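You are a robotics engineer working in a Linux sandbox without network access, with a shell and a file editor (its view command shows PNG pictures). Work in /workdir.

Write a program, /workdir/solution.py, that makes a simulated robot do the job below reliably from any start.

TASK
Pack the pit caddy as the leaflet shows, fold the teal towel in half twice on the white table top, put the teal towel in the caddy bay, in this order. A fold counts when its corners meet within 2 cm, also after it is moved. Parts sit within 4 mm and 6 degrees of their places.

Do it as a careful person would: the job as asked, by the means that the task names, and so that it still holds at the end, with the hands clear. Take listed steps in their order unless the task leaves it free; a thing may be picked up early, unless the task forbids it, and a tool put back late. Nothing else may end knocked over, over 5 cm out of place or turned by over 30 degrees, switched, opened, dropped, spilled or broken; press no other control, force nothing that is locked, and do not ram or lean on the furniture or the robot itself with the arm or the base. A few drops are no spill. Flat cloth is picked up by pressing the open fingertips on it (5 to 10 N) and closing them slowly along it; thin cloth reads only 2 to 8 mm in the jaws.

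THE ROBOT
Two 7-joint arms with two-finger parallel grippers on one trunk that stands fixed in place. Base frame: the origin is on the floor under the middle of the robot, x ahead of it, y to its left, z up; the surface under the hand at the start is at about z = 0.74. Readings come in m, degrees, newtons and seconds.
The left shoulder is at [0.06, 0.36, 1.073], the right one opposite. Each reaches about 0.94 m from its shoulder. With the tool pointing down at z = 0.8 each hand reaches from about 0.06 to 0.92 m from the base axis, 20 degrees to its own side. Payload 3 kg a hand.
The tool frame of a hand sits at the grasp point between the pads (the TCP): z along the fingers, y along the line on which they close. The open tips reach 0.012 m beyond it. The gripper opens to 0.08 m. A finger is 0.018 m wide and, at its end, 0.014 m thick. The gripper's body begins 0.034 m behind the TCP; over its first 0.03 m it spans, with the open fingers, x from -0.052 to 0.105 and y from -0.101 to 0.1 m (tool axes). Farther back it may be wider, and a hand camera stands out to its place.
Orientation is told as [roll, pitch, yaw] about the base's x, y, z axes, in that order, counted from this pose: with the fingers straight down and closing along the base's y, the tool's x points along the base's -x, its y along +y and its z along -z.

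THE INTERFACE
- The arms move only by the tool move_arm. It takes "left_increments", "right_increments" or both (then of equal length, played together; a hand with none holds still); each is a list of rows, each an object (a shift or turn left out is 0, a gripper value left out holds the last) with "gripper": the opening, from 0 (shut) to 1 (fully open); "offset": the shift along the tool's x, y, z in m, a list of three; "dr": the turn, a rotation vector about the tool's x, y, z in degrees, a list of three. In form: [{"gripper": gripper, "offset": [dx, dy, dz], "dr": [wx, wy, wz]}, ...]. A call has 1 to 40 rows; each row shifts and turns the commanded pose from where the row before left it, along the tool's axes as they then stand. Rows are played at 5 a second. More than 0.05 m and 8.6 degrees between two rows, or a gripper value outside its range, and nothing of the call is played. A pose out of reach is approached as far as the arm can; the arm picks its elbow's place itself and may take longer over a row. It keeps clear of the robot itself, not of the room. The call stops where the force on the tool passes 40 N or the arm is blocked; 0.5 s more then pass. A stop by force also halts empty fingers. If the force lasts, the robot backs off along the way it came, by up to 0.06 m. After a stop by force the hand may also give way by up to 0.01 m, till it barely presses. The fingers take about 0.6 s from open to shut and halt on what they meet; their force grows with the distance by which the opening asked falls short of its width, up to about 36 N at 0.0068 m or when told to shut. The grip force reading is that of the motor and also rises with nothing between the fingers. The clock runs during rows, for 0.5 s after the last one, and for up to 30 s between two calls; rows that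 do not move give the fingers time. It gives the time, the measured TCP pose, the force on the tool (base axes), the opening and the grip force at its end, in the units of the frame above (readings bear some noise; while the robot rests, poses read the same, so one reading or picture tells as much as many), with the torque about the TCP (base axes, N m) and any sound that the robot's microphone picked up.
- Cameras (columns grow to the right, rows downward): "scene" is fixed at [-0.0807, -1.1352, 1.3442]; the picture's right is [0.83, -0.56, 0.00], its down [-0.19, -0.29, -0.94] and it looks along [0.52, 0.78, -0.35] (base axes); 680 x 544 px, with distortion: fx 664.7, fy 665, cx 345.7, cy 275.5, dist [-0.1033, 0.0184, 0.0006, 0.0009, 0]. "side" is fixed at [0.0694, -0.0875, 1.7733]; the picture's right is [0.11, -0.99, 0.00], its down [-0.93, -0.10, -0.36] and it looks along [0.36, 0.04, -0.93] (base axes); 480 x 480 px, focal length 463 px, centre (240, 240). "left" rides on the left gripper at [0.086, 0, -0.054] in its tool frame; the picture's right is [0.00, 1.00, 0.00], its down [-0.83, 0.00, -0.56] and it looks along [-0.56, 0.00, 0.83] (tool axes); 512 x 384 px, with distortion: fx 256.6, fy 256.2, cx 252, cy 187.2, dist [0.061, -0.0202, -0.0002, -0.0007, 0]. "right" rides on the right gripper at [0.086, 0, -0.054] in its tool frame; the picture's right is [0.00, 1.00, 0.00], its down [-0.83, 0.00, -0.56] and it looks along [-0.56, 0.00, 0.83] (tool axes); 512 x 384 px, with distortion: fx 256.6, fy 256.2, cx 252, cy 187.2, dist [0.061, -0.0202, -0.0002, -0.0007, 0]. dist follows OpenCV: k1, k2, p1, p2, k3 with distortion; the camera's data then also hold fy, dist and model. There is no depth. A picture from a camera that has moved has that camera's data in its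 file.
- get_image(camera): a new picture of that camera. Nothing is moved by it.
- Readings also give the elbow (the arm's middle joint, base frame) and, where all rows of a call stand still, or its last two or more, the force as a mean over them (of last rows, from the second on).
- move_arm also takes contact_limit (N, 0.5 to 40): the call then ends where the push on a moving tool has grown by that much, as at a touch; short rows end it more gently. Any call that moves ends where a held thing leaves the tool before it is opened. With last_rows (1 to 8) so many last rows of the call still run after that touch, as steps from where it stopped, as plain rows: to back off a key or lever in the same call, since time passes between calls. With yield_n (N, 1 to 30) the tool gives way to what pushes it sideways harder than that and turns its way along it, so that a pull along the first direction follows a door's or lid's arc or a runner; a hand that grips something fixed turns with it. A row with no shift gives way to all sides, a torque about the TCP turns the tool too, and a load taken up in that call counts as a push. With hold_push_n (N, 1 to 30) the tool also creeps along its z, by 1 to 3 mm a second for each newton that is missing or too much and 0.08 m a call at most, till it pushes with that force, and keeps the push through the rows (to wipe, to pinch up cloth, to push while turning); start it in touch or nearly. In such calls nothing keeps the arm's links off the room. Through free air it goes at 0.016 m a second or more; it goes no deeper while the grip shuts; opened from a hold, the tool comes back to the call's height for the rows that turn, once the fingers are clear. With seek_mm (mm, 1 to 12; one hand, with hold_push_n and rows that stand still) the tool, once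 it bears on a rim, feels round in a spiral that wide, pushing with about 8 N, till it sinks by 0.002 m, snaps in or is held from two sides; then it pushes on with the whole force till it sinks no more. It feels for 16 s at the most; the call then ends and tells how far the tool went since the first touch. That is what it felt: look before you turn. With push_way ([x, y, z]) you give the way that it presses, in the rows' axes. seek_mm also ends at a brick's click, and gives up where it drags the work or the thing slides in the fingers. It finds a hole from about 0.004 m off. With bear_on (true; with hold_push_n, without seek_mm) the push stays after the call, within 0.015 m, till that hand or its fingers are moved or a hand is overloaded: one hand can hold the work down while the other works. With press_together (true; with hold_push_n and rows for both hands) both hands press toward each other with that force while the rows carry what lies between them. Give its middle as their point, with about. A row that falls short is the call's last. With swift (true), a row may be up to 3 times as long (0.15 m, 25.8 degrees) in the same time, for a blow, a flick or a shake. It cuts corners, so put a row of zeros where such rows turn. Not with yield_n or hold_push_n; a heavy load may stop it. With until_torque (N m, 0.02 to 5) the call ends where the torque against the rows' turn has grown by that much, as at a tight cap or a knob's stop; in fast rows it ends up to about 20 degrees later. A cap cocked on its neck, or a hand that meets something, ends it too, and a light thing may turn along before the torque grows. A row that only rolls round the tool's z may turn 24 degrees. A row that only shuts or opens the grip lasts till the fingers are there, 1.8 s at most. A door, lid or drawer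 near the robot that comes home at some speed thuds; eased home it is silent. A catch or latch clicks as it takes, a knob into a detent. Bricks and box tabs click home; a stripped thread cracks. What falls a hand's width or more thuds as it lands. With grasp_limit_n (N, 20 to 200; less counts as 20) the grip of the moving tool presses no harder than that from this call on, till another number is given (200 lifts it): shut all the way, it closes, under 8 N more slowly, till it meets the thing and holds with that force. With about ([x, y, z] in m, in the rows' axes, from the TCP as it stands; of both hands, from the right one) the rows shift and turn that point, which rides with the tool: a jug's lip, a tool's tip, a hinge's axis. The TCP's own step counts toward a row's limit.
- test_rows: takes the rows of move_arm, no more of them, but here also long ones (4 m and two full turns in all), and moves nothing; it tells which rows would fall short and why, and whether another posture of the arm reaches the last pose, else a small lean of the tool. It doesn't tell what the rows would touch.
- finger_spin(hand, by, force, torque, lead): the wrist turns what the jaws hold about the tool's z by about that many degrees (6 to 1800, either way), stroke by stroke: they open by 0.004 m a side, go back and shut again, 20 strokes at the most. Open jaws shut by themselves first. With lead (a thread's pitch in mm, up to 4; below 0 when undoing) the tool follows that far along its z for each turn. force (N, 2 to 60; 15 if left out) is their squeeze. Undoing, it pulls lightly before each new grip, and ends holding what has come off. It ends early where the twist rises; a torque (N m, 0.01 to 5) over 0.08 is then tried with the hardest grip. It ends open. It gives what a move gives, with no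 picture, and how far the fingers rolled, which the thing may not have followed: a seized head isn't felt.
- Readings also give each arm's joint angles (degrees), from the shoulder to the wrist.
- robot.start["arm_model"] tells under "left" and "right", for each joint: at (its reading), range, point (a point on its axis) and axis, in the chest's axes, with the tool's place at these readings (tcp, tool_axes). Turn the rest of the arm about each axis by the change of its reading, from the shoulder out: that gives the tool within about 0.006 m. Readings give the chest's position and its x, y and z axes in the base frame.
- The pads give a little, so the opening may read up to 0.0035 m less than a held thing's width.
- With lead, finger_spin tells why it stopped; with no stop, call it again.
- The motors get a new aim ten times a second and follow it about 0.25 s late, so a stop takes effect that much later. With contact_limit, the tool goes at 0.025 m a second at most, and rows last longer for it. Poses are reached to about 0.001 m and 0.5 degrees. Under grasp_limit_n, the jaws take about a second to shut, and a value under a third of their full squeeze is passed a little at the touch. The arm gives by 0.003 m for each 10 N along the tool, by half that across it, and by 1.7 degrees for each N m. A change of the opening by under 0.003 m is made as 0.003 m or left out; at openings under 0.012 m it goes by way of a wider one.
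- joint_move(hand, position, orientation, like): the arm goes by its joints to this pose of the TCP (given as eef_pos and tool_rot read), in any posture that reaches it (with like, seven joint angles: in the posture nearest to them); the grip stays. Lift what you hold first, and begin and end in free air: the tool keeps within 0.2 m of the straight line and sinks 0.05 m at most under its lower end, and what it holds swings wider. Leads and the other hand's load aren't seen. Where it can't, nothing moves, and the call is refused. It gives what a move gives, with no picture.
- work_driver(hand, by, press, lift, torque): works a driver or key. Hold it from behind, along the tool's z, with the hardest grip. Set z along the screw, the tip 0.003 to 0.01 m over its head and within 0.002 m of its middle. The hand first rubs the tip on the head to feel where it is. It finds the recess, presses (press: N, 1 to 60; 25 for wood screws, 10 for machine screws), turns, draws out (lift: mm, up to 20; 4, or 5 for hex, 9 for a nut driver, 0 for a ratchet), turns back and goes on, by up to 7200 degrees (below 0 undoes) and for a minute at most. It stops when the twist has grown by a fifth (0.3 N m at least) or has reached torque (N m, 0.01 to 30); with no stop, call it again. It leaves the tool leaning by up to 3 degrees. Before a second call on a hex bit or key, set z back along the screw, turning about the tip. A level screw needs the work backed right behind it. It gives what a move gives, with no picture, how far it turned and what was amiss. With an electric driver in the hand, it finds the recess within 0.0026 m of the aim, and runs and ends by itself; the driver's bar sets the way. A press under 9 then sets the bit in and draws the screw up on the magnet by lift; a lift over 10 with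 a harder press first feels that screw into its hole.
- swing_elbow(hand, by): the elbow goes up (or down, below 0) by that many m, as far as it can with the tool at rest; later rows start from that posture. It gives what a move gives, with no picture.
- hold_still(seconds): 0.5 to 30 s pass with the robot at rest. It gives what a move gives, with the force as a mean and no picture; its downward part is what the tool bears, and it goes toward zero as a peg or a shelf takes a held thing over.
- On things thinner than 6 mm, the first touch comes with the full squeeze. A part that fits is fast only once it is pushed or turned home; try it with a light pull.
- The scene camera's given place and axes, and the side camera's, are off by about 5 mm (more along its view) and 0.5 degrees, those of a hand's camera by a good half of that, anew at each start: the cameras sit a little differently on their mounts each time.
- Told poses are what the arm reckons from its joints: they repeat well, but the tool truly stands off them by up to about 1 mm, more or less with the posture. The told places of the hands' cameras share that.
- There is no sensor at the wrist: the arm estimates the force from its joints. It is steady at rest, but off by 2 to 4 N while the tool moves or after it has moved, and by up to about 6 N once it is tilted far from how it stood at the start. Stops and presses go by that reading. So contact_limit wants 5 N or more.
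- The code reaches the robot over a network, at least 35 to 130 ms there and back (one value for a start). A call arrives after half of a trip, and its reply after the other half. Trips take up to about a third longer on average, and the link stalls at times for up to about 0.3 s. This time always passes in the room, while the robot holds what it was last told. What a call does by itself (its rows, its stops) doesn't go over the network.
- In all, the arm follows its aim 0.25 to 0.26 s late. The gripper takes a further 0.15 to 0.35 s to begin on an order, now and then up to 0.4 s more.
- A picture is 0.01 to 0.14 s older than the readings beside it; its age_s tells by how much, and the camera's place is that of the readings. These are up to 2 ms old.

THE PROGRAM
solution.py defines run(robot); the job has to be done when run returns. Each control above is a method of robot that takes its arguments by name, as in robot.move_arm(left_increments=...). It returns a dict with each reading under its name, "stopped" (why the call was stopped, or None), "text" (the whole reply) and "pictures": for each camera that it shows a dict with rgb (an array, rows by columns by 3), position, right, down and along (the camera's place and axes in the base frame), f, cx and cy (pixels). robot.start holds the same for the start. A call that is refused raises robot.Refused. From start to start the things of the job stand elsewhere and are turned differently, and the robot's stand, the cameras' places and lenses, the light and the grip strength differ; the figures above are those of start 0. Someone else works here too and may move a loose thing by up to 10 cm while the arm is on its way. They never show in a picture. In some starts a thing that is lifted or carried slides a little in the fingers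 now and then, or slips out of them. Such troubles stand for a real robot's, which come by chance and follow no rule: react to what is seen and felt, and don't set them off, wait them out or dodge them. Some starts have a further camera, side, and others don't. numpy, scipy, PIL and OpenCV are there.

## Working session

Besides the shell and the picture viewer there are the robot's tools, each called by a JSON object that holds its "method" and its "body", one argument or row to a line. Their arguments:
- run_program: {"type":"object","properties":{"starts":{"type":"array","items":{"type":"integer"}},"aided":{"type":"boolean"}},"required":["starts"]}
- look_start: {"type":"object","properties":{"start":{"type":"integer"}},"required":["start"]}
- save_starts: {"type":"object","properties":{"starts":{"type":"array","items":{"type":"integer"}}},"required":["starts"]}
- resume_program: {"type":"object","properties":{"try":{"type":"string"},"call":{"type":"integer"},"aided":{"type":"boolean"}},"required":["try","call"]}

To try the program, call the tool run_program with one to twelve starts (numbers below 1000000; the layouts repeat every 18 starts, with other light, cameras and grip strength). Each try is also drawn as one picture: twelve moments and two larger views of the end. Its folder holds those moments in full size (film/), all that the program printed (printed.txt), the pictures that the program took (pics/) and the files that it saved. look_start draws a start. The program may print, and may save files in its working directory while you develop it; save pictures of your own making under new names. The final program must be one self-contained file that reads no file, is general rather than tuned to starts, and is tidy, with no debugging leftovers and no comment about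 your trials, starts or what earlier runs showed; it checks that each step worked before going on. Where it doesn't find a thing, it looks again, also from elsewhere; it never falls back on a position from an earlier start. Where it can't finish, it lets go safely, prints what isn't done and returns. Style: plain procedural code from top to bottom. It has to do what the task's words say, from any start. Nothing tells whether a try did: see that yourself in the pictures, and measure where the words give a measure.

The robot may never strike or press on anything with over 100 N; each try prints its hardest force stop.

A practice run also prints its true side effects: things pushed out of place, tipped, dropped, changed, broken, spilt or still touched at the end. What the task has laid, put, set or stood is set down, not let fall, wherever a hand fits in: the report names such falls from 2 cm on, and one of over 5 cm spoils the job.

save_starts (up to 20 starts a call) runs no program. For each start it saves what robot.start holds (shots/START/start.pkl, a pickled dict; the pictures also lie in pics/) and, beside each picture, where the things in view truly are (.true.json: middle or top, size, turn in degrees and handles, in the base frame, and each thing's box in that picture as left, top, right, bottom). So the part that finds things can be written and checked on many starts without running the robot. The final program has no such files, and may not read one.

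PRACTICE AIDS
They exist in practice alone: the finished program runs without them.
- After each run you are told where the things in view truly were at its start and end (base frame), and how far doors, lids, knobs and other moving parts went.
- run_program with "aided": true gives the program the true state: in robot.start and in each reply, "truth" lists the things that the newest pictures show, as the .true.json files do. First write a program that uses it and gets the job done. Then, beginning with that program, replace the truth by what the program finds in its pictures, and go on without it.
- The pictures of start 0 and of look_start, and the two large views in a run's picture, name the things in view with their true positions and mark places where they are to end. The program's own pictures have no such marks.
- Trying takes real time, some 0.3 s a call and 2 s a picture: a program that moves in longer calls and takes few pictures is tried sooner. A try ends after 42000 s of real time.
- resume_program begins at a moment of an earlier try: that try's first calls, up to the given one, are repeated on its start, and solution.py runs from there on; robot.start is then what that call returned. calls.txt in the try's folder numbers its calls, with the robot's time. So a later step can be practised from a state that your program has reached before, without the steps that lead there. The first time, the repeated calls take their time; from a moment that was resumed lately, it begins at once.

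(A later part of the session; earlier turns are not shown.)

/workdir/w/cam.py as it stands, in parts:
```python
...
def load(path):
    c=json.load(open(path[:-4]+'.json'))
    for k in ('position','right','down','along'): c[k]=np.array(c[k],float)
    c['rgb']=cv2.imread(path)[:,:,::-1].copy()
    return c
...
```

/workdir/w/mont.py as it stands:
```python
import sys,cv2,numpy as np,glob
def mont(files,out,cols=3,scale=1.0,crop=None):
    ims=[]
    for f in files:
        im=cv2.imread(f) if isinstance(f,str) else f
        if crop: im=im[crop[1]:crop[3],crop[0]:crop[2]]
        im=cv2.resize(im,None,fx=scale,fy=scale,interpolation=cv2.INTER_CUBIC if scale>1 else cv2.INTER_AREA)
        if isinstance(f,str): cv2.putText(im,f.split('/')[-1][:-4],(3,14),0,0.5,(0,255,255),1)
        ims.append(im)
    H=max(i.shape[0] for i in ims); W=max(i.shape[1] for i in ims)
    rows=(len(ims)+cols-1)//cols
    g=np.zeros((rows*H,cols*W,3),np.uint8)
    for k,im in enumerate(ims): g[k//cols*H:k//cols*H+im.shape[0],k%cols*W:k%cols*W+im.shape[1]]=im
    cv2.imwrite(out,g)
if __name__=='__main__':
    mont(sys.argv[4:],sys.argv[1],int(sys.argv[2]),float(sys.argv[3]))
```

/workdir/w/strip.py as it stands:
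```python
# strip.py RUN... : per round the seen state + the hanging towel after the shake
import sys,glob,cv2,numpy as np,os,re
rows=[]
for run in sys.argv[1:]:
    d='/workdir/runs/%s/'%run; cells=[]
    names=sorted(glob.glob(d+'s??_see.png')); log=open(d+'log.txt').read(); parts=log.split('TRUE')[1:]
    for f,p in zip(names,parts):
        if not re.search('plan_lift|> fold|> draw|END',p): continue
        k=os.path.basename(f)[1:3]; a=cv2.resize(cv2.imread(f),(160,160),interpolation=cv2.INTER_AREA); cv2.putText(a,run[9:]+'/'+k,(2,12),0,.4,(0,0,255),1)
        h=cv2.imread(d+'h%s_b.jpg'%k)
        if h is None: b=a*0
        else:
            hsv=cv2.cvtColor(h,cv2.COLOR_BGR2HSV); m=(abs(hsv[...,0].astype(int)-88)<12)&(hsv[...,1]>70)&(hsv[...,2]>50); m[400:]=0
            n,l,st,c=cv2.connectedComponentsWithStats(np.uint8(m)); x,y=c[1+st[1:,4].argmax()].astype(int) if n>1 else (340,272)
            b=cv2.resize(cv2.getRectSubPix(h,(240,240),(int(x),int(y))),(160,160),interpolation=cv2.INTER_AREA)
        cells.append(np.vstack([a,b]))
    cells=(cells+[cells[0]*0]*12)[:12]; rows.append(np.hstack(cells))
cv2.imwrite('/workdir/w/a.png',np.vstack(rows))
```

```bash
cd /workdir && cat w/armfit.py | head -40; python3 - <<'E'
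import pickle
s=pickle.load(open('/workdir/shots/0/start.pkl','rb'))
import pprint; pprint.pprint(s['arm_model']['left'],width=200,compact=True)
E
head -c 600 runs/059_start12/calls.txt; ls runs/059_start12
```

```text
exec(open('w/lib.py').read())
out,model=pickle.load(open('runs/007_start3/arm.pkl','rb'))
m=model['left']; AX=unit(m['axis']); PT=np.array(m['point'])+[0,0,1.0728]; AT=np.array(m['at']); TCP=np.array(m['tcp'])+[0,0,1.0728]; TA=np.array(m['tool_axes']).T
def fk(q):
    R=np.eye(3); t=np.zeros(3); ax=[]; pt=[]
    for a,p,d in zip(AX,PT,q-AT):
        ax.append(R@a); pt.append(R@p+t)
        r=Rotation.from_rotvec(a*d,degrees=True).as_matrix(); t=t+R@(p-r@p); R=R@r
    return R@TCP+t,R@TA,np.array(ax),np.array(pt)
def swivel(pt):
    s,e,w=pt[0],pt[3],pt[4]; n=unit(w-s); up=unit(UP-n*(n@UP)); return np.degrees(np.arctan2((e-s)@np.cross(up,n),(e-s)@up))
if __name__=='__main__':
  for pose,q,e,s in out:
    p,R,ax,pt=fk(np.array(q))
    J=np.vstack([np.cross(ax,p-pt).T,ax.T]); n=np.linalg.svd(J)[2][-1]
    print(pose.round(2)[[0,1,2,4,5]],np.array(q).round(0),np.array(e).round(2),round(swivel(pt)),'%.3f'%np.linalg.norm(p-pose[:3]))
{'at': [12.12, 9.98, 7.5, 110.9, -1.52, 59.11, 20.37],
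 'axis': [[0.0, 0.0, -1.0], [0.21, 0.9777, 0.0], [-0.1695, 0.0364, -0.9849], [0.3338, 0.9424, -0.0226], [-0.8058, 0.2977, 0.512], [0.3467, 0.938, 0.0002], [-0.0016, 0.0004, 1.0]],
 'point': [[0.06, 0.36, 0.0], [0.06, 0.36, 0.0], [0.1136, 0.3485, 0.3112], [0.1901, 0.3211, 0.297], [0.5398, 0.1941, 0.1713], [0.5398, 0.1941, 0.1713], [0.6225, 0.1636, 0.0644]],
 'range': [[-164.0, 164.0], [-99.0, 99.0], [-164.0, 164.0], [6.0, 174.0], [-164.0, 164.0], [-33.0, 179.0], [-209.0, 119.0]],
 'slides': [False, False, False, False, False, False, False],
 'tcp': [0.6227, 0.1635, -0.0356],
 'tool_axes': [[-1.0, -0.0014, -0.0016], [-0.0014, 1.0, -0.0004], [0.0016, -0.0004, -1.0]]}
1 1.9 s move_arm
2 2.0 s get_image
3 2.2 s get_image
4 2.2 s get_image
5 2.4 s get_image
6 5.6 s move_arm
7 5.6 s get_image
8 8.3 s move_arm
9 8.4 s get_image
10 10.5 s move_arm
11 10.6 s test_rows
12 10.8 s test_rows
13 15.0 s move_arm
14 15.0 s get_image
15 17.1 s move_arm
16 17.1 s get_image
17 19.3 s move_arm
18 20.8 s move_arm
19 20.9 s get_image
20 22.1 s move_arm
21 23.2 s move_arm
22 25.8 s move_arm
23 25.8 s get_image
24 26.7 s move_arm
25 26.7 s get_image
26 27.6 s move_arm
27 32.4 s move_arm
28 34.0 s move_arm
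29 35.2 s move_arm
30 36.3 s move_arm
31 36.4 s get_image
32 40.4 s move_calls.txt
film
film.png
h01_a.jpg
h01_b.jpg
h03_a.jpg
h03_b.jpg
h05_a.jpg
h05_b.jpg
h06_a.jpg
h06_b.jpg
h07_a.jpg
h07_b.jpg
h08_a.jpg
h08_b.jpg
h09_a.jpg
h09_b.jpg
h11_a.jpg
h11_b.jpg
h13_a.jpg
h13_b.jpg
h14_a.jpg
h14_b.jpg
h15_a.jpg
h15_b.jpg
h17_a.jpg
h17_b.jpg
log.txt
looks.pkl
looks1.pkl
pics
printed.txt
s01_see.png
s02_see.png
s03_see.png
s04_see.png
s05_see.png
s06_see.png
s07_see.png
s08_see.png
s09_see.png
s10_see.png
s11_see.png
s12_see.png
s13_see.png
s14_see.png
s15_see.png
s16_see.png
s17_see.png
solution.py
state.pkl
```

```bash
cd /workdir && ls runs/059_start12/film | head -20; python3 w/mont.py w/a.png 3 0.75 $(ls runs/059_start12/film/* | tail -3) shots/12/pics/*scene.png shots/13/pics/*scene.png shots/5/pics/*scene.png
```

```text
00_0s.png
01_71s.png
02_155s.png
03_309s.png
04_550s.png
05_659s.png
06_739s.png
07_866s.png
08_991s.png
09_1060s.png
10_1125s.png
11_1212s.png
```

View /workdir/w/a.png

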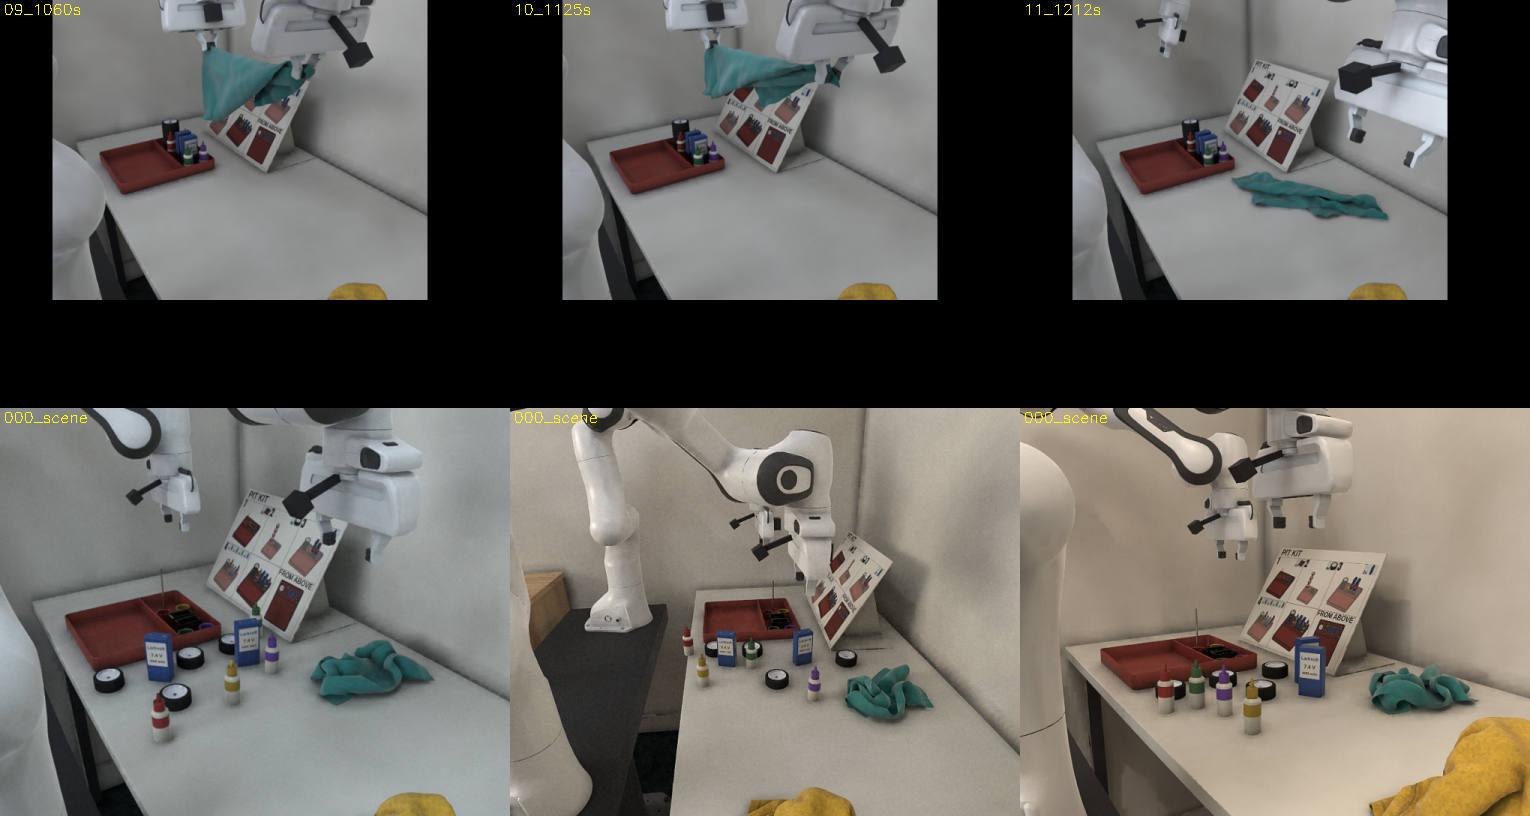

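```bash
cd /workdir && python3 w/strip.py 059_start{12,13} 2>/dev/null; awk '$1>=487 && $1<=566' runs/059_start13/log.txt | grep -v "move None\|set_jaws" | cut -c1-250
```

```text
 487  702.0 TRUE [ 0.435  0.019  0.744  0.43   0.019  0.741  0.684 -0.286  0.741  0.689 -0.284  0.742] [0.006 0.397 0.005 0.395 0.394 0.399]
 487  702.0 RECT [393. 136. 391. 133.] 5.9 -> [[ 0.4607 -0.216 ], [-0.7645 -0.6446]]
 487  702.0 clean_edge -> None 
 487  702.0 > fold_across  [ 0.4607 -0.216 ] [-0.7645 -0.6446]
 488  702.0  in_reach -> True 
 490  705.0  edge_near view490r [ 0.4607 -0.216 ] [-0.7645 -0.6446] -> [ 0.4641 -0.2131] 
 490  705.0  > take_ridge  right [ 0.4641 -0.2131] [-0.7645 -0.6446]
 493  708.0    STOP stopped in row 4 (right hand): the force on the tool passed its limit at 59 N (the readings are from after the stop); the commanded pose is now the measured one [] [r, [ 0.4656 -0.2135  0.7572], [-0.8  0.4  0.2], 0.0441, [-0.21 -0
 495  718.6   nip  right [  0.4653  -0.2121   0.7539   0.     -15.      40.1394] -> True {left:0.0499,right:0.0043} 
 499  727.7  take_ridge -> True 
 500  727.7   in_reach -> True 
 502  738.6  lay_down -> True [0.331  0.9436] [  0.35  -0.01   0.77  -0.4  -16.1  -19.4 ] [  0.45  -0.04   0.77   0.05 -19.9  160.65] 
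 504  743.1 fold_across -> True 
 506  745.7 SWING {hand:left,by:0.2} [0.052, 0.3741, 1.399] [0.0672, -0.313, 1.396]
 507  746.6 SWING {hand:right,by:0.2} [0.052, 0.3741, 1.399] [0.0672, -0.313, 1.396]
 509  753.2 TRUE [ 0.26  -0.149  0.745  0.259 -0.151  0.744  0.261 -0.145  0.742  0.263 -0.133  0.741] [0.002 0.007 0.012 0.017 0.005 0.019]
 509  753.2 refit_caddy [view509l] [0.4558 0.2812 0.6684] -> [[0.4541 0.2791 0.6519], 1] 
 509  753.2 RECT [256. 167. 408. 153.] 61 -> None
 511  754.5 SWING {hand:left,by:0.2} [0.143, 0.291, 1.381] [0.126, -0.2509, 1.374]
 512  755.4 SWING {hand:right,by:0.2} [0.143, 0.291, 1.381] [0.0831, -0.343, 1.398]
 515  761.0 TRUE [ 0.26  -0.149  0.745  0.259 -0.151  0.744  0.261 -0.145  0.742  0.263 -0.133  0.741] [0.002 0.007 0.012 0.017 0.005 0.019]
 517  762.4 SWING {hand:left,by:0.2} [0.068, 0.3799, 1.399] [0.0699, -0.336, 1.399]
 518  763.2 SWING {hand:right,by:0.2} [0.068, 0.3799, 1.399] [0.0699, -0.336, 1.399]
 521  767.1 TRUE [ 0.26  -0.149  0.745  0.259 -0.151  0.744  0.261 -0.145  0.742  0.263 -0.133  0.741] [0.002 0.007 0.012 0.017 0.005 0.019]
 523  768.6 SWING {hand:left,by:0.2} [0.1402, 0.1819, 1.335] [0.1211, -0.3901, 1.392]
 524  769.5 SWING {hand:right,by:0.2} [0.1402, 0.1819, 1.335] [0.1211, -0.3901, 1.392]
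 527  774.1 TRUE [ 0.26  -0.149  0.745  0.259 -0.151  0.744  0.261 -0.145  0.742  0.263 -0.133  0.741] [0.002 0.007 0.012 0.017 0.005 0.019]
 527  774.1 clean_edge -> None 
 527  774.1 > spread_once
 528  774.1    short: left hand would fall short: row 4, 5, 6 (row 4: the arm would meet the other arm; short by 0.054 m and 3.0 degrees; no clear postu
 528  774.1   in_reach -> False 
 529  774.1    short: left hand would fall short: row 4 (row 4: the arm would meet the other arm; short by 0.013 m and 1.0 degrees; no clear posture rea
 529  774.1   in_reach -> False 
 530  774.1    short: left hand would fall short: row 4, 5, 6 (row 4: the arm would meet the other arm; short by 0.09 m and 4.0 degrees; no clear postur
 530  774.1   in_reach -> False 
 531  774.1    short: left hand would fall short: row 4, 5 (row 4: the arm would meet the other arm; short by 0.023 m and 1.0 degrees; no clear posture 
 531  774.1   in_reach -> False 
 532  774.1    short: left hand would fall short: row 4 (row 4: the arm would meet the other arm; short by 0.013 m and 1.0 degrees; no clear posture rea
 532  774.1   in_reach -> False 
 533  774.1    short: left hand would fall short: row 3, 4 (row 3: the arm would meet the other arm; short by 0.006 m and 1.0 degrees; no clear posture 
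 533  774.1   in_reach -> False 
 534  774.1   in_reach -> True 
 534  774.1  plan_lift -> [{left:{tip:[ 0.2237 -0.1857],inward:[ 0.5925 -0.8056],square:0.06588,flat:False,index:374,score:0.4713},right:{tip:[ 0.1573 -0.6719],inward:[0.7046 0.7096],square:0.9824,flat:True,index:0,score:0.893}}, {left:[  0.2402  -0.
 539  787.5  nip  left [  0.2402  -0.2121   0.7539   0.     -15.     -78.6688] -> False {left:0,right:0.0499} 
 545  796.8  nip  left [  0.2402  -0.2121   0.7539   0.     -15.     -78.6688] -> False {left:0,right:0.0499} 
 551  806.9  nip  left [  0.2402  -0.2121   0.7539   0.     -15.     -78.6688] -> False {left:0,right:0.0499} 
 555  812.1 spread_once -> None 
 556  812.1 TEXT left hand out of reach, approached as far as the arm can: row 6 (row 6: the arm would meet the other arm; short by 0.025 m and 0.0 degrees)
 558  815.4 TEXT left hand out of reach, approached as far as the arm can: row 1 (row 1: the arm would meet the other arm; short by 0.013 m and 0.0 degrees)
 560  816.9 TEXT left hand out of reach, approached as far as the arm can: row 1 (row 1: the arm would meet the other arm; short by 0.013 m and 0.0 degrees)
 561  817.7 SWING {hand:left,by:0.2} [0.097, 0.2512, 1.379] [-0.0552, -0.3221, 1.376]
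 562  818.5 SWING {hand:right,by:0.2} [0.097, 0.2512, 1.379] [-0.0552, -0.3221, 1.376]
 565  822.4 TRUE [ 0.26  -0.149  0.745  0.259 -0.151  0.744  0.261 -0.145  0.742  0.263 -0.133  0.741] [0.002 0.007 0.012 0.017 0.005 0.019]
```

View /workdir/w/a.png

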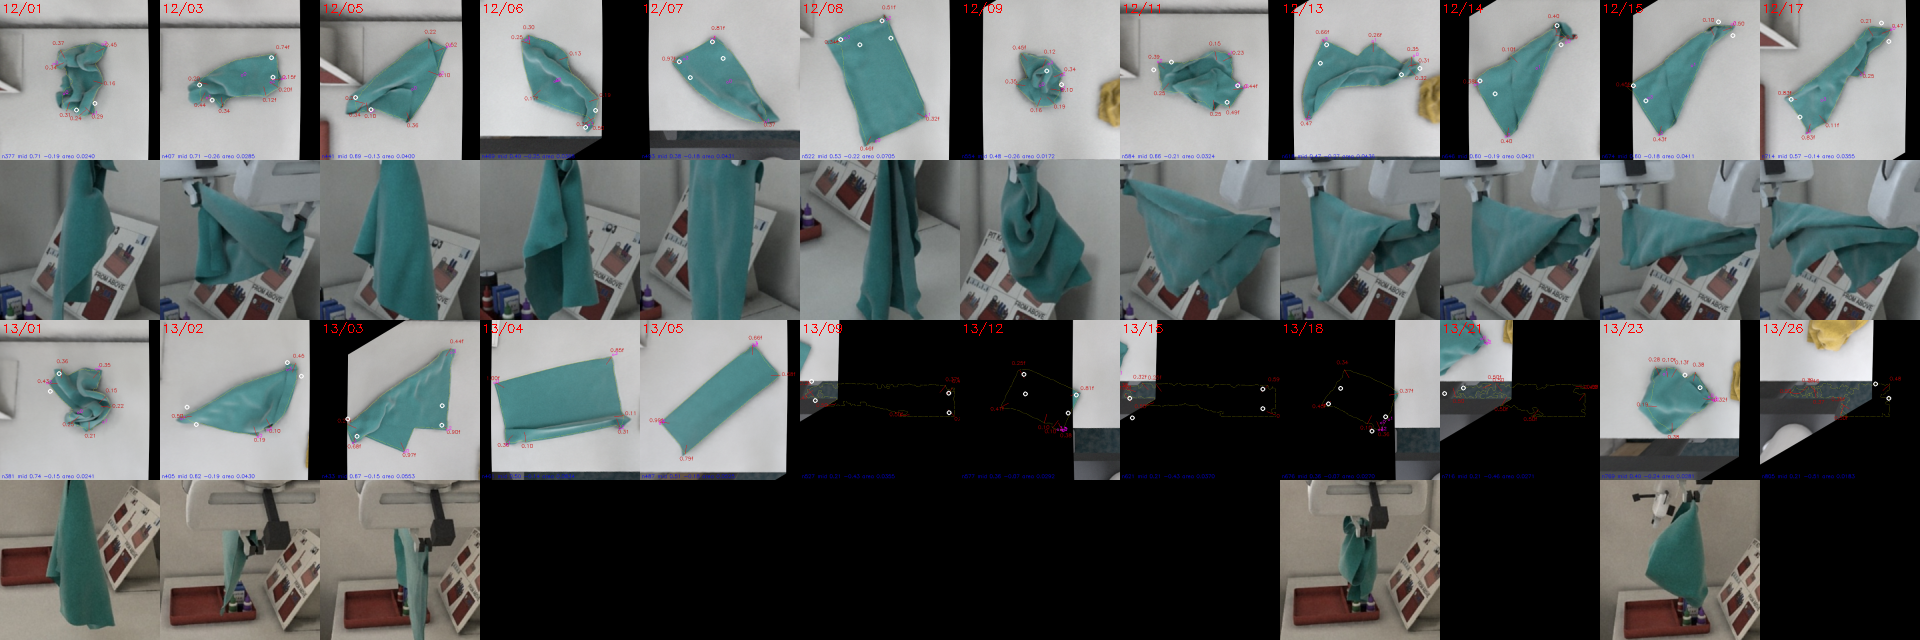

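```bash
cd /workdir; python3 - <<'E'
import cv2,numpy as np,glob
cells=[]
for s in (0,3,5,6,8,13,12):
    for fa in sorted(glob.glob('/workdir/runs/059_start%d/h??_a.jpg'%s))[:6]:
        a,b=cv2.imread(fa),cv2.imread(fa.replace('_a.','_b.'))
        hsv=cv2.cvtColor(a,cv2.COLOR_BGR2HSV); m=(abs(hsv[...,0].astype(int)-88)<12)&(hsv[...,1]>70)&(hsv[...,2]>50); m[400:]=0
        n,l,st,c=cv2.connectedComponentsWithStats(np.uint8(m)); x,y=c[1+st[1:,4].argmax()].astype(int)
        cells.append(np.vstack([cv2.resize(cv2.getRectSubPix(h,(260,260),(int(x),int(y))),(140,140),interpolation=cv2.INTER_AREA) for h in (a,b)]))
cells=cells[:33]
cv2.imwrite('/workdir/w/a.png',np.vstack([np.hstack(cells[i:i+11]) for i in (0,11,22)]))
E
```

```text
(no output)
```

View /workdir/w/a.png

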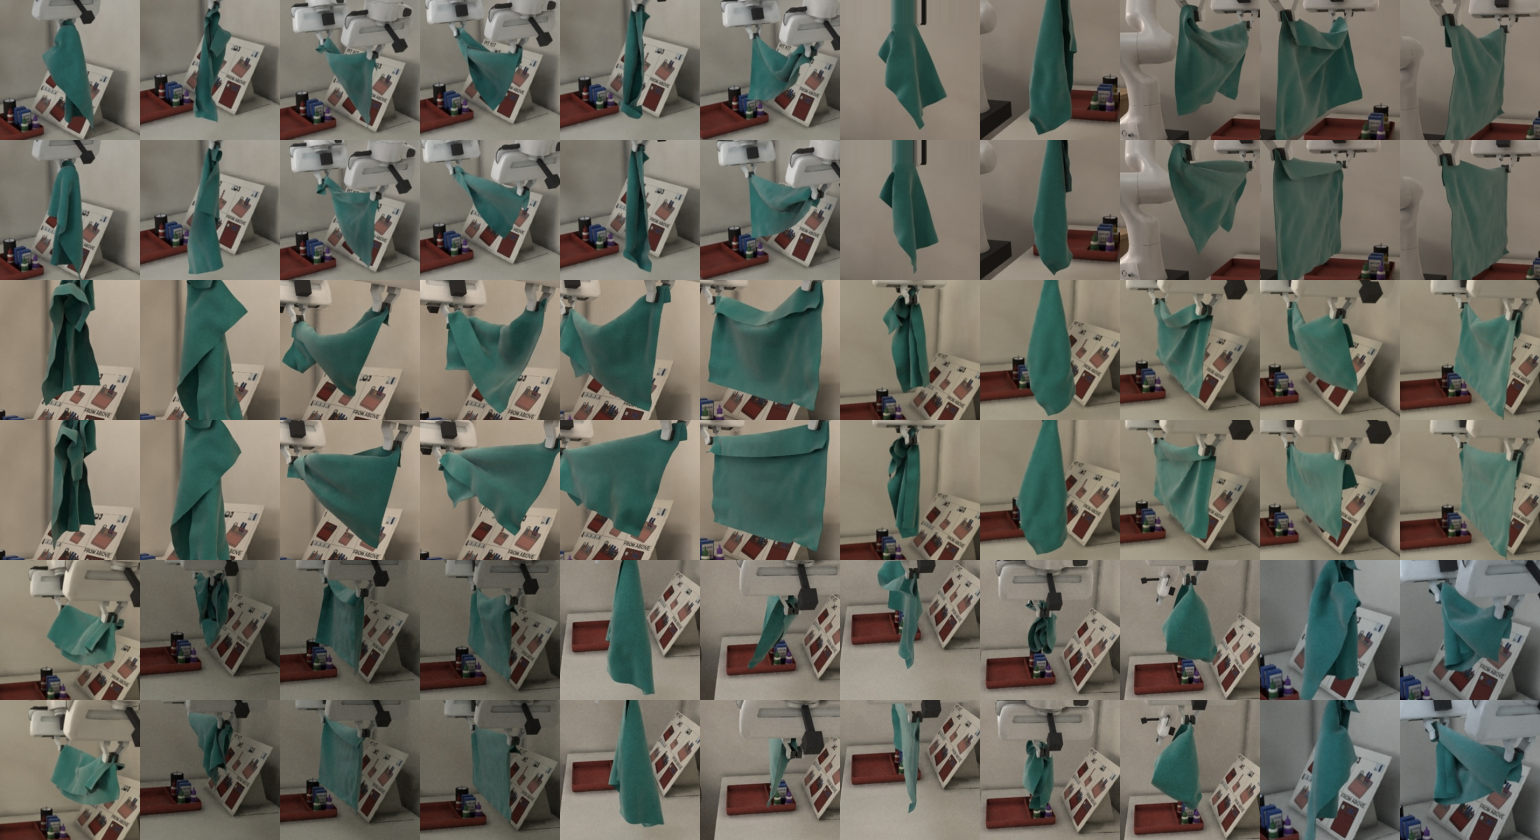

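```bash
cd /workdir && cat build.sh && wc -l src/*.py && cat src/a_base.py src/b_cam.py src/c_move.py
```

```text
#!/bin/bash
# ./build.sh [extra files...]  -> solution.py
cd /workdir && python3 w/lint.py && cat src/*.py "$@" > solution.py && python3 -c "import solution" && wc -l solution.py
   79 src/a_base.py
  201 src/b_cam.py
  171 src/c_move.py
  100 src/d_world.py
  274 src/e_find.py
  116 src/f_survey.py
  347 src/g_pack.py
  219 src/h_towel_see.py
  274 src/i_towel.py
  245 src/j_fold.py
   13 src/y_run.py
 2039 total
"""Pack the pit caddy, fold the teal towel twice and lay it in the caddy's bay.

Lengths are in metres and angles in degrees, in the robot's base frame. A pose is
[x, y, z, roll, pitch, yaw]. Heights of things are counted from the table top.
"""
from collections import Counter
from itertools import permutations, product

import cv2
import numpy as np
from scipy import ndimage
from scipy.spatial import cKDTree
from scipy.spatial.transform import Rotation

HANDS = ("left", "right")
UP = np.array([0.0, 0.0, 1.0])
TOOL_DOWN = np.diag([-1.0, 1.0, -1.0])

state = {}


class Unfinished(Exception):
    """Tells which step of the job could not be done."""


# ---------------------------------------------------------------- geometry

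def unit(v):
    v = np.asarray(v, float)
    return v / np.maximum(np.linalg.norm(v, axis=-1, keepdims=True), 1e-9)


def wrap(angle, period=360.0):
    return (angle + period / 2) % period - period / 2


def heading(v):
    v = np.asarray(v, float)
    return np.degrees(np.arctan2(v[..., 1], v[..., 0]))


def direction(angle):
    return np.stack([np.cos(np.radians(angle)), np.sin(np.radians(angle))], -1)


def length(v):
    return np.linalg.norm(v, axis=-1)


def dot(a, b):
    return np.sum(a * b, axis=-1)


def turn(yaw, pitch=0.0, roll=0.0):
    return Rotation.from_euler("xyz", [roll, pitch, yaw], degrees=True).as_matrix()


def tool_axes(pose):
    angles = np.asarray(pose, float)[..., 3:]
    turns = Rotation.from_euler("xyz", angles.reshape(-1, 3), degrees=True).as_matrix()
    return turns.reshape(angles.shape[:-1] + (3, 3)) @ TOOL_DOWN


def pose_from(position, axes):
    return np.r_[position, Rotation.from_matrix(axes @ TOOL_DOWN).as_euler("xyz", degrees=True)]


def segment(a, b, count):
    return np.linspace(np.asarray(a, float), np.asarray(b, float), count)


def arc(radius, height, first=0.0, last=360.0, count=40):
    angles = np.radians(np.linspace(first, last, count, endpoint=last - first < 360))
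    return np.c_[radius * np.cos(angles), radius * np.sin(angles), np.full(count, height)]


def lattice(*ranges):
    """All combinations of the given values, one to a row."""
    return np.stack(np.meshgrid(*ranges, indexing="ij"), -1).reshape(-1, len(ranges))


# ---------------------------------------------------------------- cameras

def make_view(picture, mount=None):
    """A picture with its camera; mount corrects the told place of a hand's camera."""
    axes = unit([picture["right"], picture["down"], picture["along"]])
    view = {"at": np.array(picture["position"], float), "axes": axes, "raw": picture["rgb"],
            "focal": np.array([picture["f"], picture.get("fy", picture["f"])], float),
            "centre": np.array([picture["cx"], picture["cy"]], float),
            "dist": np.array(picture.get("dist", np.zeros(5)), float), "maps": {}}
    if mount is not None:
        view.update(remounted(view, mount))
    rgb = picture["rgb"].astype(np.float32)
    some = rgb[::4, ::4].reshape(-1, 3)
    pale = some[np.ptp(some, axis=1) < 0.36 * some.max(axis=1)]
    pale = pale[pale.sum(axis=1) >= np.percentile(pale.sum(axis=1), 50)]
    view["rgb"] = rgb / np.maximum(np.median(pale, axis=0), 1.0)
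    return view


def remounted(view, mount):
    """The camera shifted and turned along its own axes."""
    twist = Rotation.from_rotvec(mount[3:], degrees=True).as_matrix()
    return {**view, "at": view["at"] + mount[:3] @ view["axes"], "axes": twist.T @ view["axes"]}


def project(view, points):
    local = (np.asarray(points, float) - view["at"]) @ view["axes"].T
    flat = local[..., :2] / np.maximum(local[..., 2:], 1e-3)
    flat = np.clip(flat, -1.5, 1.5)
    x, y = flat[..., 0], flat[..., 1]
    k1, k2, p1, p2, k3 = view["dist"]
    r2 = x * x + y * y
    gain = 1 + r2 * (k1 + r2 * (k2 + r2 * k3))
    bent = np.stack([x * gain + 2 * p1 * x * y + p2 * (r2 + 2 * x * x),
                     y * gain + 2 * p2 * x * y + p1 * (r2 + 2 * y * y)], -1)
    return bent * view["focal"] + view["centre"]


def sight_lines(view, pixels):
    pixels = np.asarray(pixels, float)
    flat = ((pixels - view["centre"]) / view["focal"]).reshape(-1, 1, 2)
    flat = cv2.undistortPoints(flat, np.eye(3), view["dist"]).reshape(-1, 2)
    return unit(np.c_[flat, np.ones(len(flat))] @ view["axes"]).reshape(pixels.shape[:-1] + (3,))


def on_level(view, pixels, z):
    lines = sight_lines(view, pixels)
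    return view["at"] + lines * (z - view["at"][2]) / np.minimum(lines[..., 2:], -0.05)


def sample(image, pixels):
    """Picture values between pixels; NaN outside the picture."""
    return ndimage.map_coordinates(image, [pixels[..., 1], pixels[..., 0]], order=1, cval=np.nan)


def ramp(value, low, high):
    return np.clip((value - low) / (high - low), 0.0, 1.0)


HUES = {"red": (0, 20), "yellow": (45, 17), "green": (130, 27), "teal": (176, 23),
        "blue": (220, 20), "purple": (272, 28)}


def layer(view, name):
    """How much each pixel looks like a colour, 'dark' or 'pale'; NaN where the fingers are."""
    maps, rgb = view["maps"], view["rgb"]
    if name in maps:
        return maps[name]
    if "hsv" not in maps:
        maps["hsv"] = cv2.cvtColor(cv2.GaussianBlur(rgb, (0, 0), 0.7), cv2.COLOR_RGB2HSV)
    hue, saturation, value = np.moveaxis(maps["hsv"], -1, 0)
    if name == "bright":
        result = rgb.mean(axis=2)
    elif name == "pale":
        result = rgb.min(axis=2)
    elif name == "strong":
        result = rgb.max(axis=2)
    elif name == "ruddy":
        result = rgb[..., 0] - rgb[..., 1]
    elif name == "white":
        result = ramp(value, 0.3, 0.45) * ramp(saturation, 0.38, 0.24)
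    elif name == "dark":
        result = ramp(value, 0.42, 0.25) * ramp(saturation * value, 0.14, 0.08)
    else:
        middle, spread = HUES[name]
        result = (ramp(np.abs(wrap(hue - middle)), spread * 1.3, spread * 0.8)
                  * ramp(saturation, 0.15, 0.28) * ramp(saturation * value, 0.03, 0.07))
    if "hidden" in view:
        result = np.where(view["hidden"], np.nan, result)
    maps[name] = result.astype(np.float32)
    return maps[name]


def fit_outline(views, outline, guess, leeway, reaches=(6, 4, 3, 2, 2)):
    """Fits a shape's parameters to the edges in the pictures.

    outline(parameters, view) lists the shape's edges as (pixels, a pixel on the side where
    the layer is higher, layer name, least step). Leeway is how far each parameter is expected
    to be off. Returns the parameters and the share of the visible outline that was met.
    """
    guess, leeway = np.array(guess, float), np.array(leeway, float)
    free = np.flatnonzero(leeway > 0)
    values, share = guess.copy(), 0.0

    def traced(parameters):
        return np.vstack([edge[0] for view in views for edge in outline(parameters, view)])

    for reach in reaches:
        steps = np.arange(-reach - 1, reach + 1.01, 0.25)
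        normals, offsets, strengths = [], [], []
        for view in views:
            for pixels, high_side, name, least in outline(values, view):
                normal = unit(np.gradient(pixels, axis=0))[:, ::-1] * [1, -1]
                normal *= np.sign(np.sum((high_side - pixels) * normal, axis=1, keepdims=True))
                profile = sample(layer(view, name), pixels[:, None] + steps[:, None] * normal[:, None])
                rise = profile[:, 8:] - profile[:, :-8]
                seen = np.isfinite(rise).all(axis=1)
                rise = np.nan_to_num(rise)
                peak = rise.max(axis=1, keepdims=True)
                near = np.abs(steps[4:-4] - steps[4:-4][rise.argmax(axis=1)][:, None]) <= 1.5
                weight = np.maximum(rise - 0.6 * peak, 0) * near + 1e-9
                normals.append(normal)
                offsets.append(weight @ steps[4:-4] / weight.sum(axis=1))
                strengths.append(np.where(seen & np.isfinite(least), peak[:, 0] / least, np.nan))
        normals, offsets, strengths = map(np.concatenate, (normals, offsets, strengths))
        found = np.nan_to_num(strengths) >= 1
        if found.sum() < 8:
            return values, 0.0
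        here = traced(values)
        slopes = np.stack([np.sum((traced(values + 0.01 * leeway * (np.arange(len(guess)) == k))
                                   - here) * normals, axis=1) / 0.01 for k in free], axis=1)
        drift = (values - guess)[free] / leeway[free]
        change = np.zeros(len(free))
        for tolerance in np.geomspace(reach, 0.6, 6):
            weight = found / (1 + ((offsets - slopes @ change) / tolerance) ** 2) ** 2
            change = np.linalg.solve(slopes.T * weight @ slopes + np.eye(len(free)),
                                     slopes.T * weight @ offsets - drift)
        values[free] += change * leeway[free]
        met = found & (np.abs(offsets - slopes @ change) < 1.2)
        share = met.sum() / max(np.isfinite(strengths).sum(), min(0.25 * len(met), 24))
    return values, share


# Edges of a finger's dark pad with the gripper open: from, to, and the way to the lighter side.
PAD_EDGES = (([0.0087, 0.043, 0.00926], [0.0087, 0.048, 0.00926], [0, 0, 1]),
             ([-0.00795, 0.043, -0.0062], [-0.00795, 0.047, -0.0062], [-1, 0, 0]),
             ([0.0087, 0.0493, 0.008], [0.0087, 0.0493, -0.0045], [0, 1, 0]),
             ([0.005, 0.0479, -0.0062], [-0.007, 0.0479, -0.0062], [0, 1, 0]),
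             ([-0.0077, 0.0395, -0.0045], [-0.0077, 0.0395, -0.001], [0, -1, 0]))


def find_mount(view, pose):
    """Where a hand's camera really sits, from where it sees the open fingers' pads."""
    axes = tool_axes(pose)
    edges = [(pose[:3] + segment(a, b, 10) * [1, side, 1] @ axes.T, axes @ np.multiply(way, [1, side, 1]) / 1000)
             for side in (-1, 1) for a, b, way in PAD_EDGES]
    points = np.vstack([line for line, _ in edges])
    ways = np.vstack([np.tile(way, (10, 1)) for _, way in edges])
    across = np.arange(-0.008, 0.0081, 0.001)
    shifts = lattice(across, across, np.arange(-0.012, 0.0121, 0.0015))
    moved = points - (shifts @ view["axes"])[:, None]
    level = np.log(layer(view, "bright") + 0.05)
    steps = sample(level, project(view, moved + ways)) - sample(level, project(view, moved - ways))
    best = shifts[np.nanmean(np.clip(steps, -0.7, 0.7), axis=1).argmax()]

    def outline(mount, _):
        camera = remounted(view, mount)
        return [(project(camera, line), project(camera, line + way), "bright", 0.08) for line, way in edges]

    return fit_outline([view], outline, np.r_[best, 0, 0, 0], [0.003, 0.003, 0.004, 0, 0, 0.4])


def finger_mask(view, pose, width):
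    """The pixels that a hand's own fingers cover."""
    mask = np.zeros(view["raw"].shape[:2], np.uint8)
    for side in (-1, 1):
        for block in (lattice([-0.01, 0.01], [-0.001, 0.016], [-0.008, 0.012]),
                      np.vstack([lattice([-0.011, 0.011], [0.005, 0.018], [-0.006]),
                                 lattice([-0.012, 0.012], [0.0, 0.028], [-0.03])]),
                      lattice([-0.012, 0.012], [-0.001, 0.028], [-0.05, -0.026])):
            corners = pose[:3] + (block + [0, width / 2, 0]) * [1, side, 1] @ tool_axes(pose).T
            cv2.fillConvexPoly(mask, cv2.convexHull(np.int32(project(view, corners))), 1)
    return mask > 0


def covered(view, clouds):
    """The view with the things that these clouds outline blanked out."""
    mask = np.uint8(view["hidden"])
    for cloud in clouds:
        cv2.fillConvexPoly(mask, cv2.convexHull(np.int32(project(view, cloud))), 1)
    return {**view, "hidden": mask > 0, "maps": {}}


def look(robot, hand):
    """A new view from a hand's camera."""
    view = make_view(robot.get_image(camera=hand)["pictures"][hand], state["mount"].get(hand))
    view["pose"] = state["pose"][hand].copy()
    view["hidden"] = finger_mask(view, view["pose"], state["width"][hand])
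    return view


# ---------------------------------------------------------------- moving

def note(reply, exact=()):
    """Keeps the readings, and from them the estimate of each hand's commanded pose."""
    state["reply"] = reply
    for hand in HANDS:
        pose = np.array(list(reply[hand + "_eef_pos"]) + list(reply[hand + "_tool_rot"]), float)
        aim = state["aim"].get(hand, pose)
        pose[3:] = aim[3:] + wrap(pose[3:] - aim[3:])
        error = pose - aim
        near = np.linalg.norm(error[:3]) < 0.002 and np.abs(error[3:]).max() < 0.8
        state["aim"][hand] = aim + error * (0.25 if near and hand not in exact else 1.0)
        state["pose"][hand] = pose
        state["width"][hand] = reply[hand + "_gripper_width"]


def rows_through(poses):
    """The rows that lead from the first pose through the others."""
    rows = []
    for a, b in zip(poses, poses[1:]):
        axes = tool_axes(a)
        twist = Rotation.from_matrix(axes.T @ tool_axes(b)).as_rotvec(degrees=True)
        rows.append({"offset": (axes.T @ (b[:3] - a[:3])).tolist(), "dr": twist.tolist()})
    return rows


def fine_paths(ways, step, swing):
    """Each hand's waypoints cut into equally many steps, from its commanded pose on."""
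    paths = {hand: [state["aim"][hand]] for hand in ways}
    for goals in zip(*ways.values()):
        gaps = [np.asarray(goal, float) - paths[hand][-1] for hand, goal in zip(ways, goals)]
        count = max(max(np.linalg.norm(gap[:3]) / step, np.hypot(abs(gap[3]) + abs(gap[5]), gap[4]) / swing)
                    for gap in gaps)
        for hand, goal in zip(ways, goals):
            paths[hand] += list(segment(paths[hand][-1], goal, max(int(np.ceil(count)), 1) + 1)[1:])
    return paths


def move(robot, ways, step=0.04, opening=None, **options):
    """Moves hands through their waypoints together; returns why it stopped, or None."""
    paths = fine_paths(ways, step, 7.5)
    for first in range(0, len(next(iter(paths.values()))) - 1, 40):
        rows = {}
        for hand, path in paths.items():
            rows[hand + "_increments"] = rows_through(path[first:first + 41])
            if opening is not None:
                rows[hand + "_increments"][0]["gripper"] = float(np.clip(opening / 0.08, 0, 1))
            state["aim"][hand] = path[first:first + 41][-1]
        reply = robot.move_arm(**rows, **options)
        note(reply, exact=ways if reply["stopped"] or "hold_push_n" in options else ())
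        for hand in ways:
            if SIDE[hand] * reply[hand + "_elbow"][1] > 0.46 and reply[hand + "_elbow"][2] < 1.33:
                note(robot.swing_elbow(hand=hand, by=0.1))
        if reply["stopped"] or "out of reach" in reply["text"]:
            return reply["stopped"] or "out of reach"
    return None


def go(robot, hand, *poses, **options):
    return move(robot, {hand: poses}, **options)


def trust_readings(hand):
    """Counts the next move from the measured pose, which takes out the arm's steady error."""
    state["aim"][hand] = state["pose"][hand].copy()


def set_jaws(robot, hand, opening, **options):
    note(robot.move_arm(**{hand + "_increments": [{"gripper": float(np.clip(opening / 0.08, 0, 1))}]}, **options))
    return state["width"][hand]


def in_reach(robot, ways):
    """Whether the arms can follow these waypoints from where they are."""
    paths = fine_paths(ways, 1.0, 45.0)
    try:
        reply = robot.test_rows(**{hand + "_increments": rows_through(path) for hand, path in paths.items()})
    except robot.Refused:
        return False
    return "fall short" not in reply["text"]


def at_height(pose, height):
    return np.r_[pose[:2], state["table"] + height, pose[3:]]


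def raised(pose, by):
    return np.asarray(pose, float) + [0, 0, by, 0, 0, 0]


SHOULDERS = {"left": np.array([0.06, 0.36, 1.073]), "right": np.array([0.06, -0.36, 1.073])}
SIDE = {"left": 1.0, "right": -1.0}


def wrist_yaw(hand, place, yaw):
    """The yaw as the wrist can reach it at this place, and how many degrees it has to spare."""
    middle = heading(np.asarray(place)[..., :2] - SHOULDERS[hand][:2]) - 45.0 * SIDE[hand]
    off = wrap(yaw - middle)
    return middle + off, 164.0 - np.abs(off)


def strain(hand, poses):
    """How awkward poses are for the arm, from 0 (easy) to 1 and more (not to be used)."""
    fingers = tool_axes(poses)[..., 2]
    wrist = poses[..., :3] - 0.207 * fingers - SHOULDERS[hand]
    stretch = length(wrist)
    bend = 10 + 100 * stretch - np.degrees(np.arcsin(dot(fingers[..., :2], unit(wrist[..., :2]))))
    return np.max([0 * stretch, (stretch - 0.68) / 0.11, (0.42 - stretch) / 0.12, (40 - bend) / 20,
                   (60 - wrist_yaw(hand, poses, poses[..., 5])[1]) / 45], axis=0)


ARM_RADII = np.array([0.08, 0.08, 0.08, 0.08, 0.075, 0.06, 0.05, 0.035, 0.035, 0.025])


def arm_points(hand, poses):
    """Points along an arm whose elbow is up, from the elbow to the hand's camera."""
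    across, along, fingers = np.moveaxis(tool_axes(poses), -1, 0)
    flange = poses[..., :3] - 0.207 * fingers - SHOULDERS[hand]
    wrist = flange - 0.088 * unit(flange - dot(flange, fingers)[..., None] * fingers)
    reach, line = length(wrist)[..., None], unit(wrist)
    out = (0.327 ** 2 - 0.393 ** 2 + reach ** 2) / (2 * reach)
    elbow = out * line + np.sqrt(np.maximum(0.327 ** 2 - out ** 2, 0)) * unit(UP - line[..., 2:] * line)
    palm = flange + 0.13 * fingers
    points = [*np.linspace(elbow, wrist, 5), flange, flange + 0.07 * fingers,
              palm + 0.07 * along, palm - 0.07 * along, palm + 0.09 * across]
    return np.stack(points, -2) + SHOULDERS[hand]


def effort(ways, apart=0.09):
    """The worst strain along the hands' ways; it counts too if the arms aren't this far apart."""
    worst = [strain(hand, poses) for hand, poses in ways.items()]
    if len(ways) == 2:
        left, right = (arm_points(hand, ways[hand]) for hand in HANDS)
        gaps = length(left[..., None, :] - right[..., None, :, :]) - ARM_RADII - ARM_RADII[:, None]
        worst.append((apart - gaps.min(axis=(-2, -1))) / 0.08)
    return np.max(worst, axis=(0, -1))


def hand_blocks(opening):
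    """The hand as boxes in its tool frame: low corners and high corners."""
    half = opening / 2
    blocks = [([-0.020, -0.102, -0.055], [0.020, 0.102, -0.034]),
              ([-0.030, -0.103, -0.125], [0.030, 0.103, -0.055]),
              ([-0.052, -0.030, -0.090], [-0.030, 0.030, -0.050]),
              ([0.072, -0.016, -0.082], [0.108, 0.016, -0.043]),
              ([0.030, -0.007, -0.105], [0.060, 0.007, -0.079]),
              ([0.060, -0.007, -0.090], [0.080, 0.007, -0.069]),
              ([-0.060, -0.090, -0.170], [0.060, 0.090, -0.125]),
              ([-0.075, -0.075, -0.290], [0.075, 0.075, -0.170])]
    for thick, top, bottom in ((0.015, -0.008, 0.012), (0.019, -0.014, -0.008), (0.023, -0.02, -0.014),
                               (0.027, -0.034, -0.02)):
        blocks.append(([-0.010, half, top], [0.010, half + thick, bottom]))
        blocks.append(([-0.010, -half - thick, top], [0.010, -half, bottom]))
    return np.array(blocks, np.float32).transpose(1, 0, 2)


def clearance(pose, opening, cloud):
    """The least distance from the hand at this pose to the cloud's points; 0 at the table or a wall."""
    axes = tool_axes(pose)
    low, high = hand_blocks(opening)
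    middles, sizes = pose[:3] + (low + high) / 2 @ axes.T, (high - low) / 2 @ np.abs(axes.T)
    if (middles - sizes)[:, 2].min() < state["table"] + 0.001 or ((middles + sizes)[:, :2] > state["walls"]).any():
        return 0.0
    local = ((cloud - pose[:3]) @ axes).astype(np.float32)
    local = local[(np.abs(local[:, :2]).max(axis=1) < 0.14) & (local[:, 2] < 0.045)]
    if not len(local):
        return 0.03
    outside = np.maximum(np.maximum(low - local[:, None], local[:, None] - high), 0)
    return min(0.03, float(np.sqrt((outside ** 2).sum(axis=2).min())))
```

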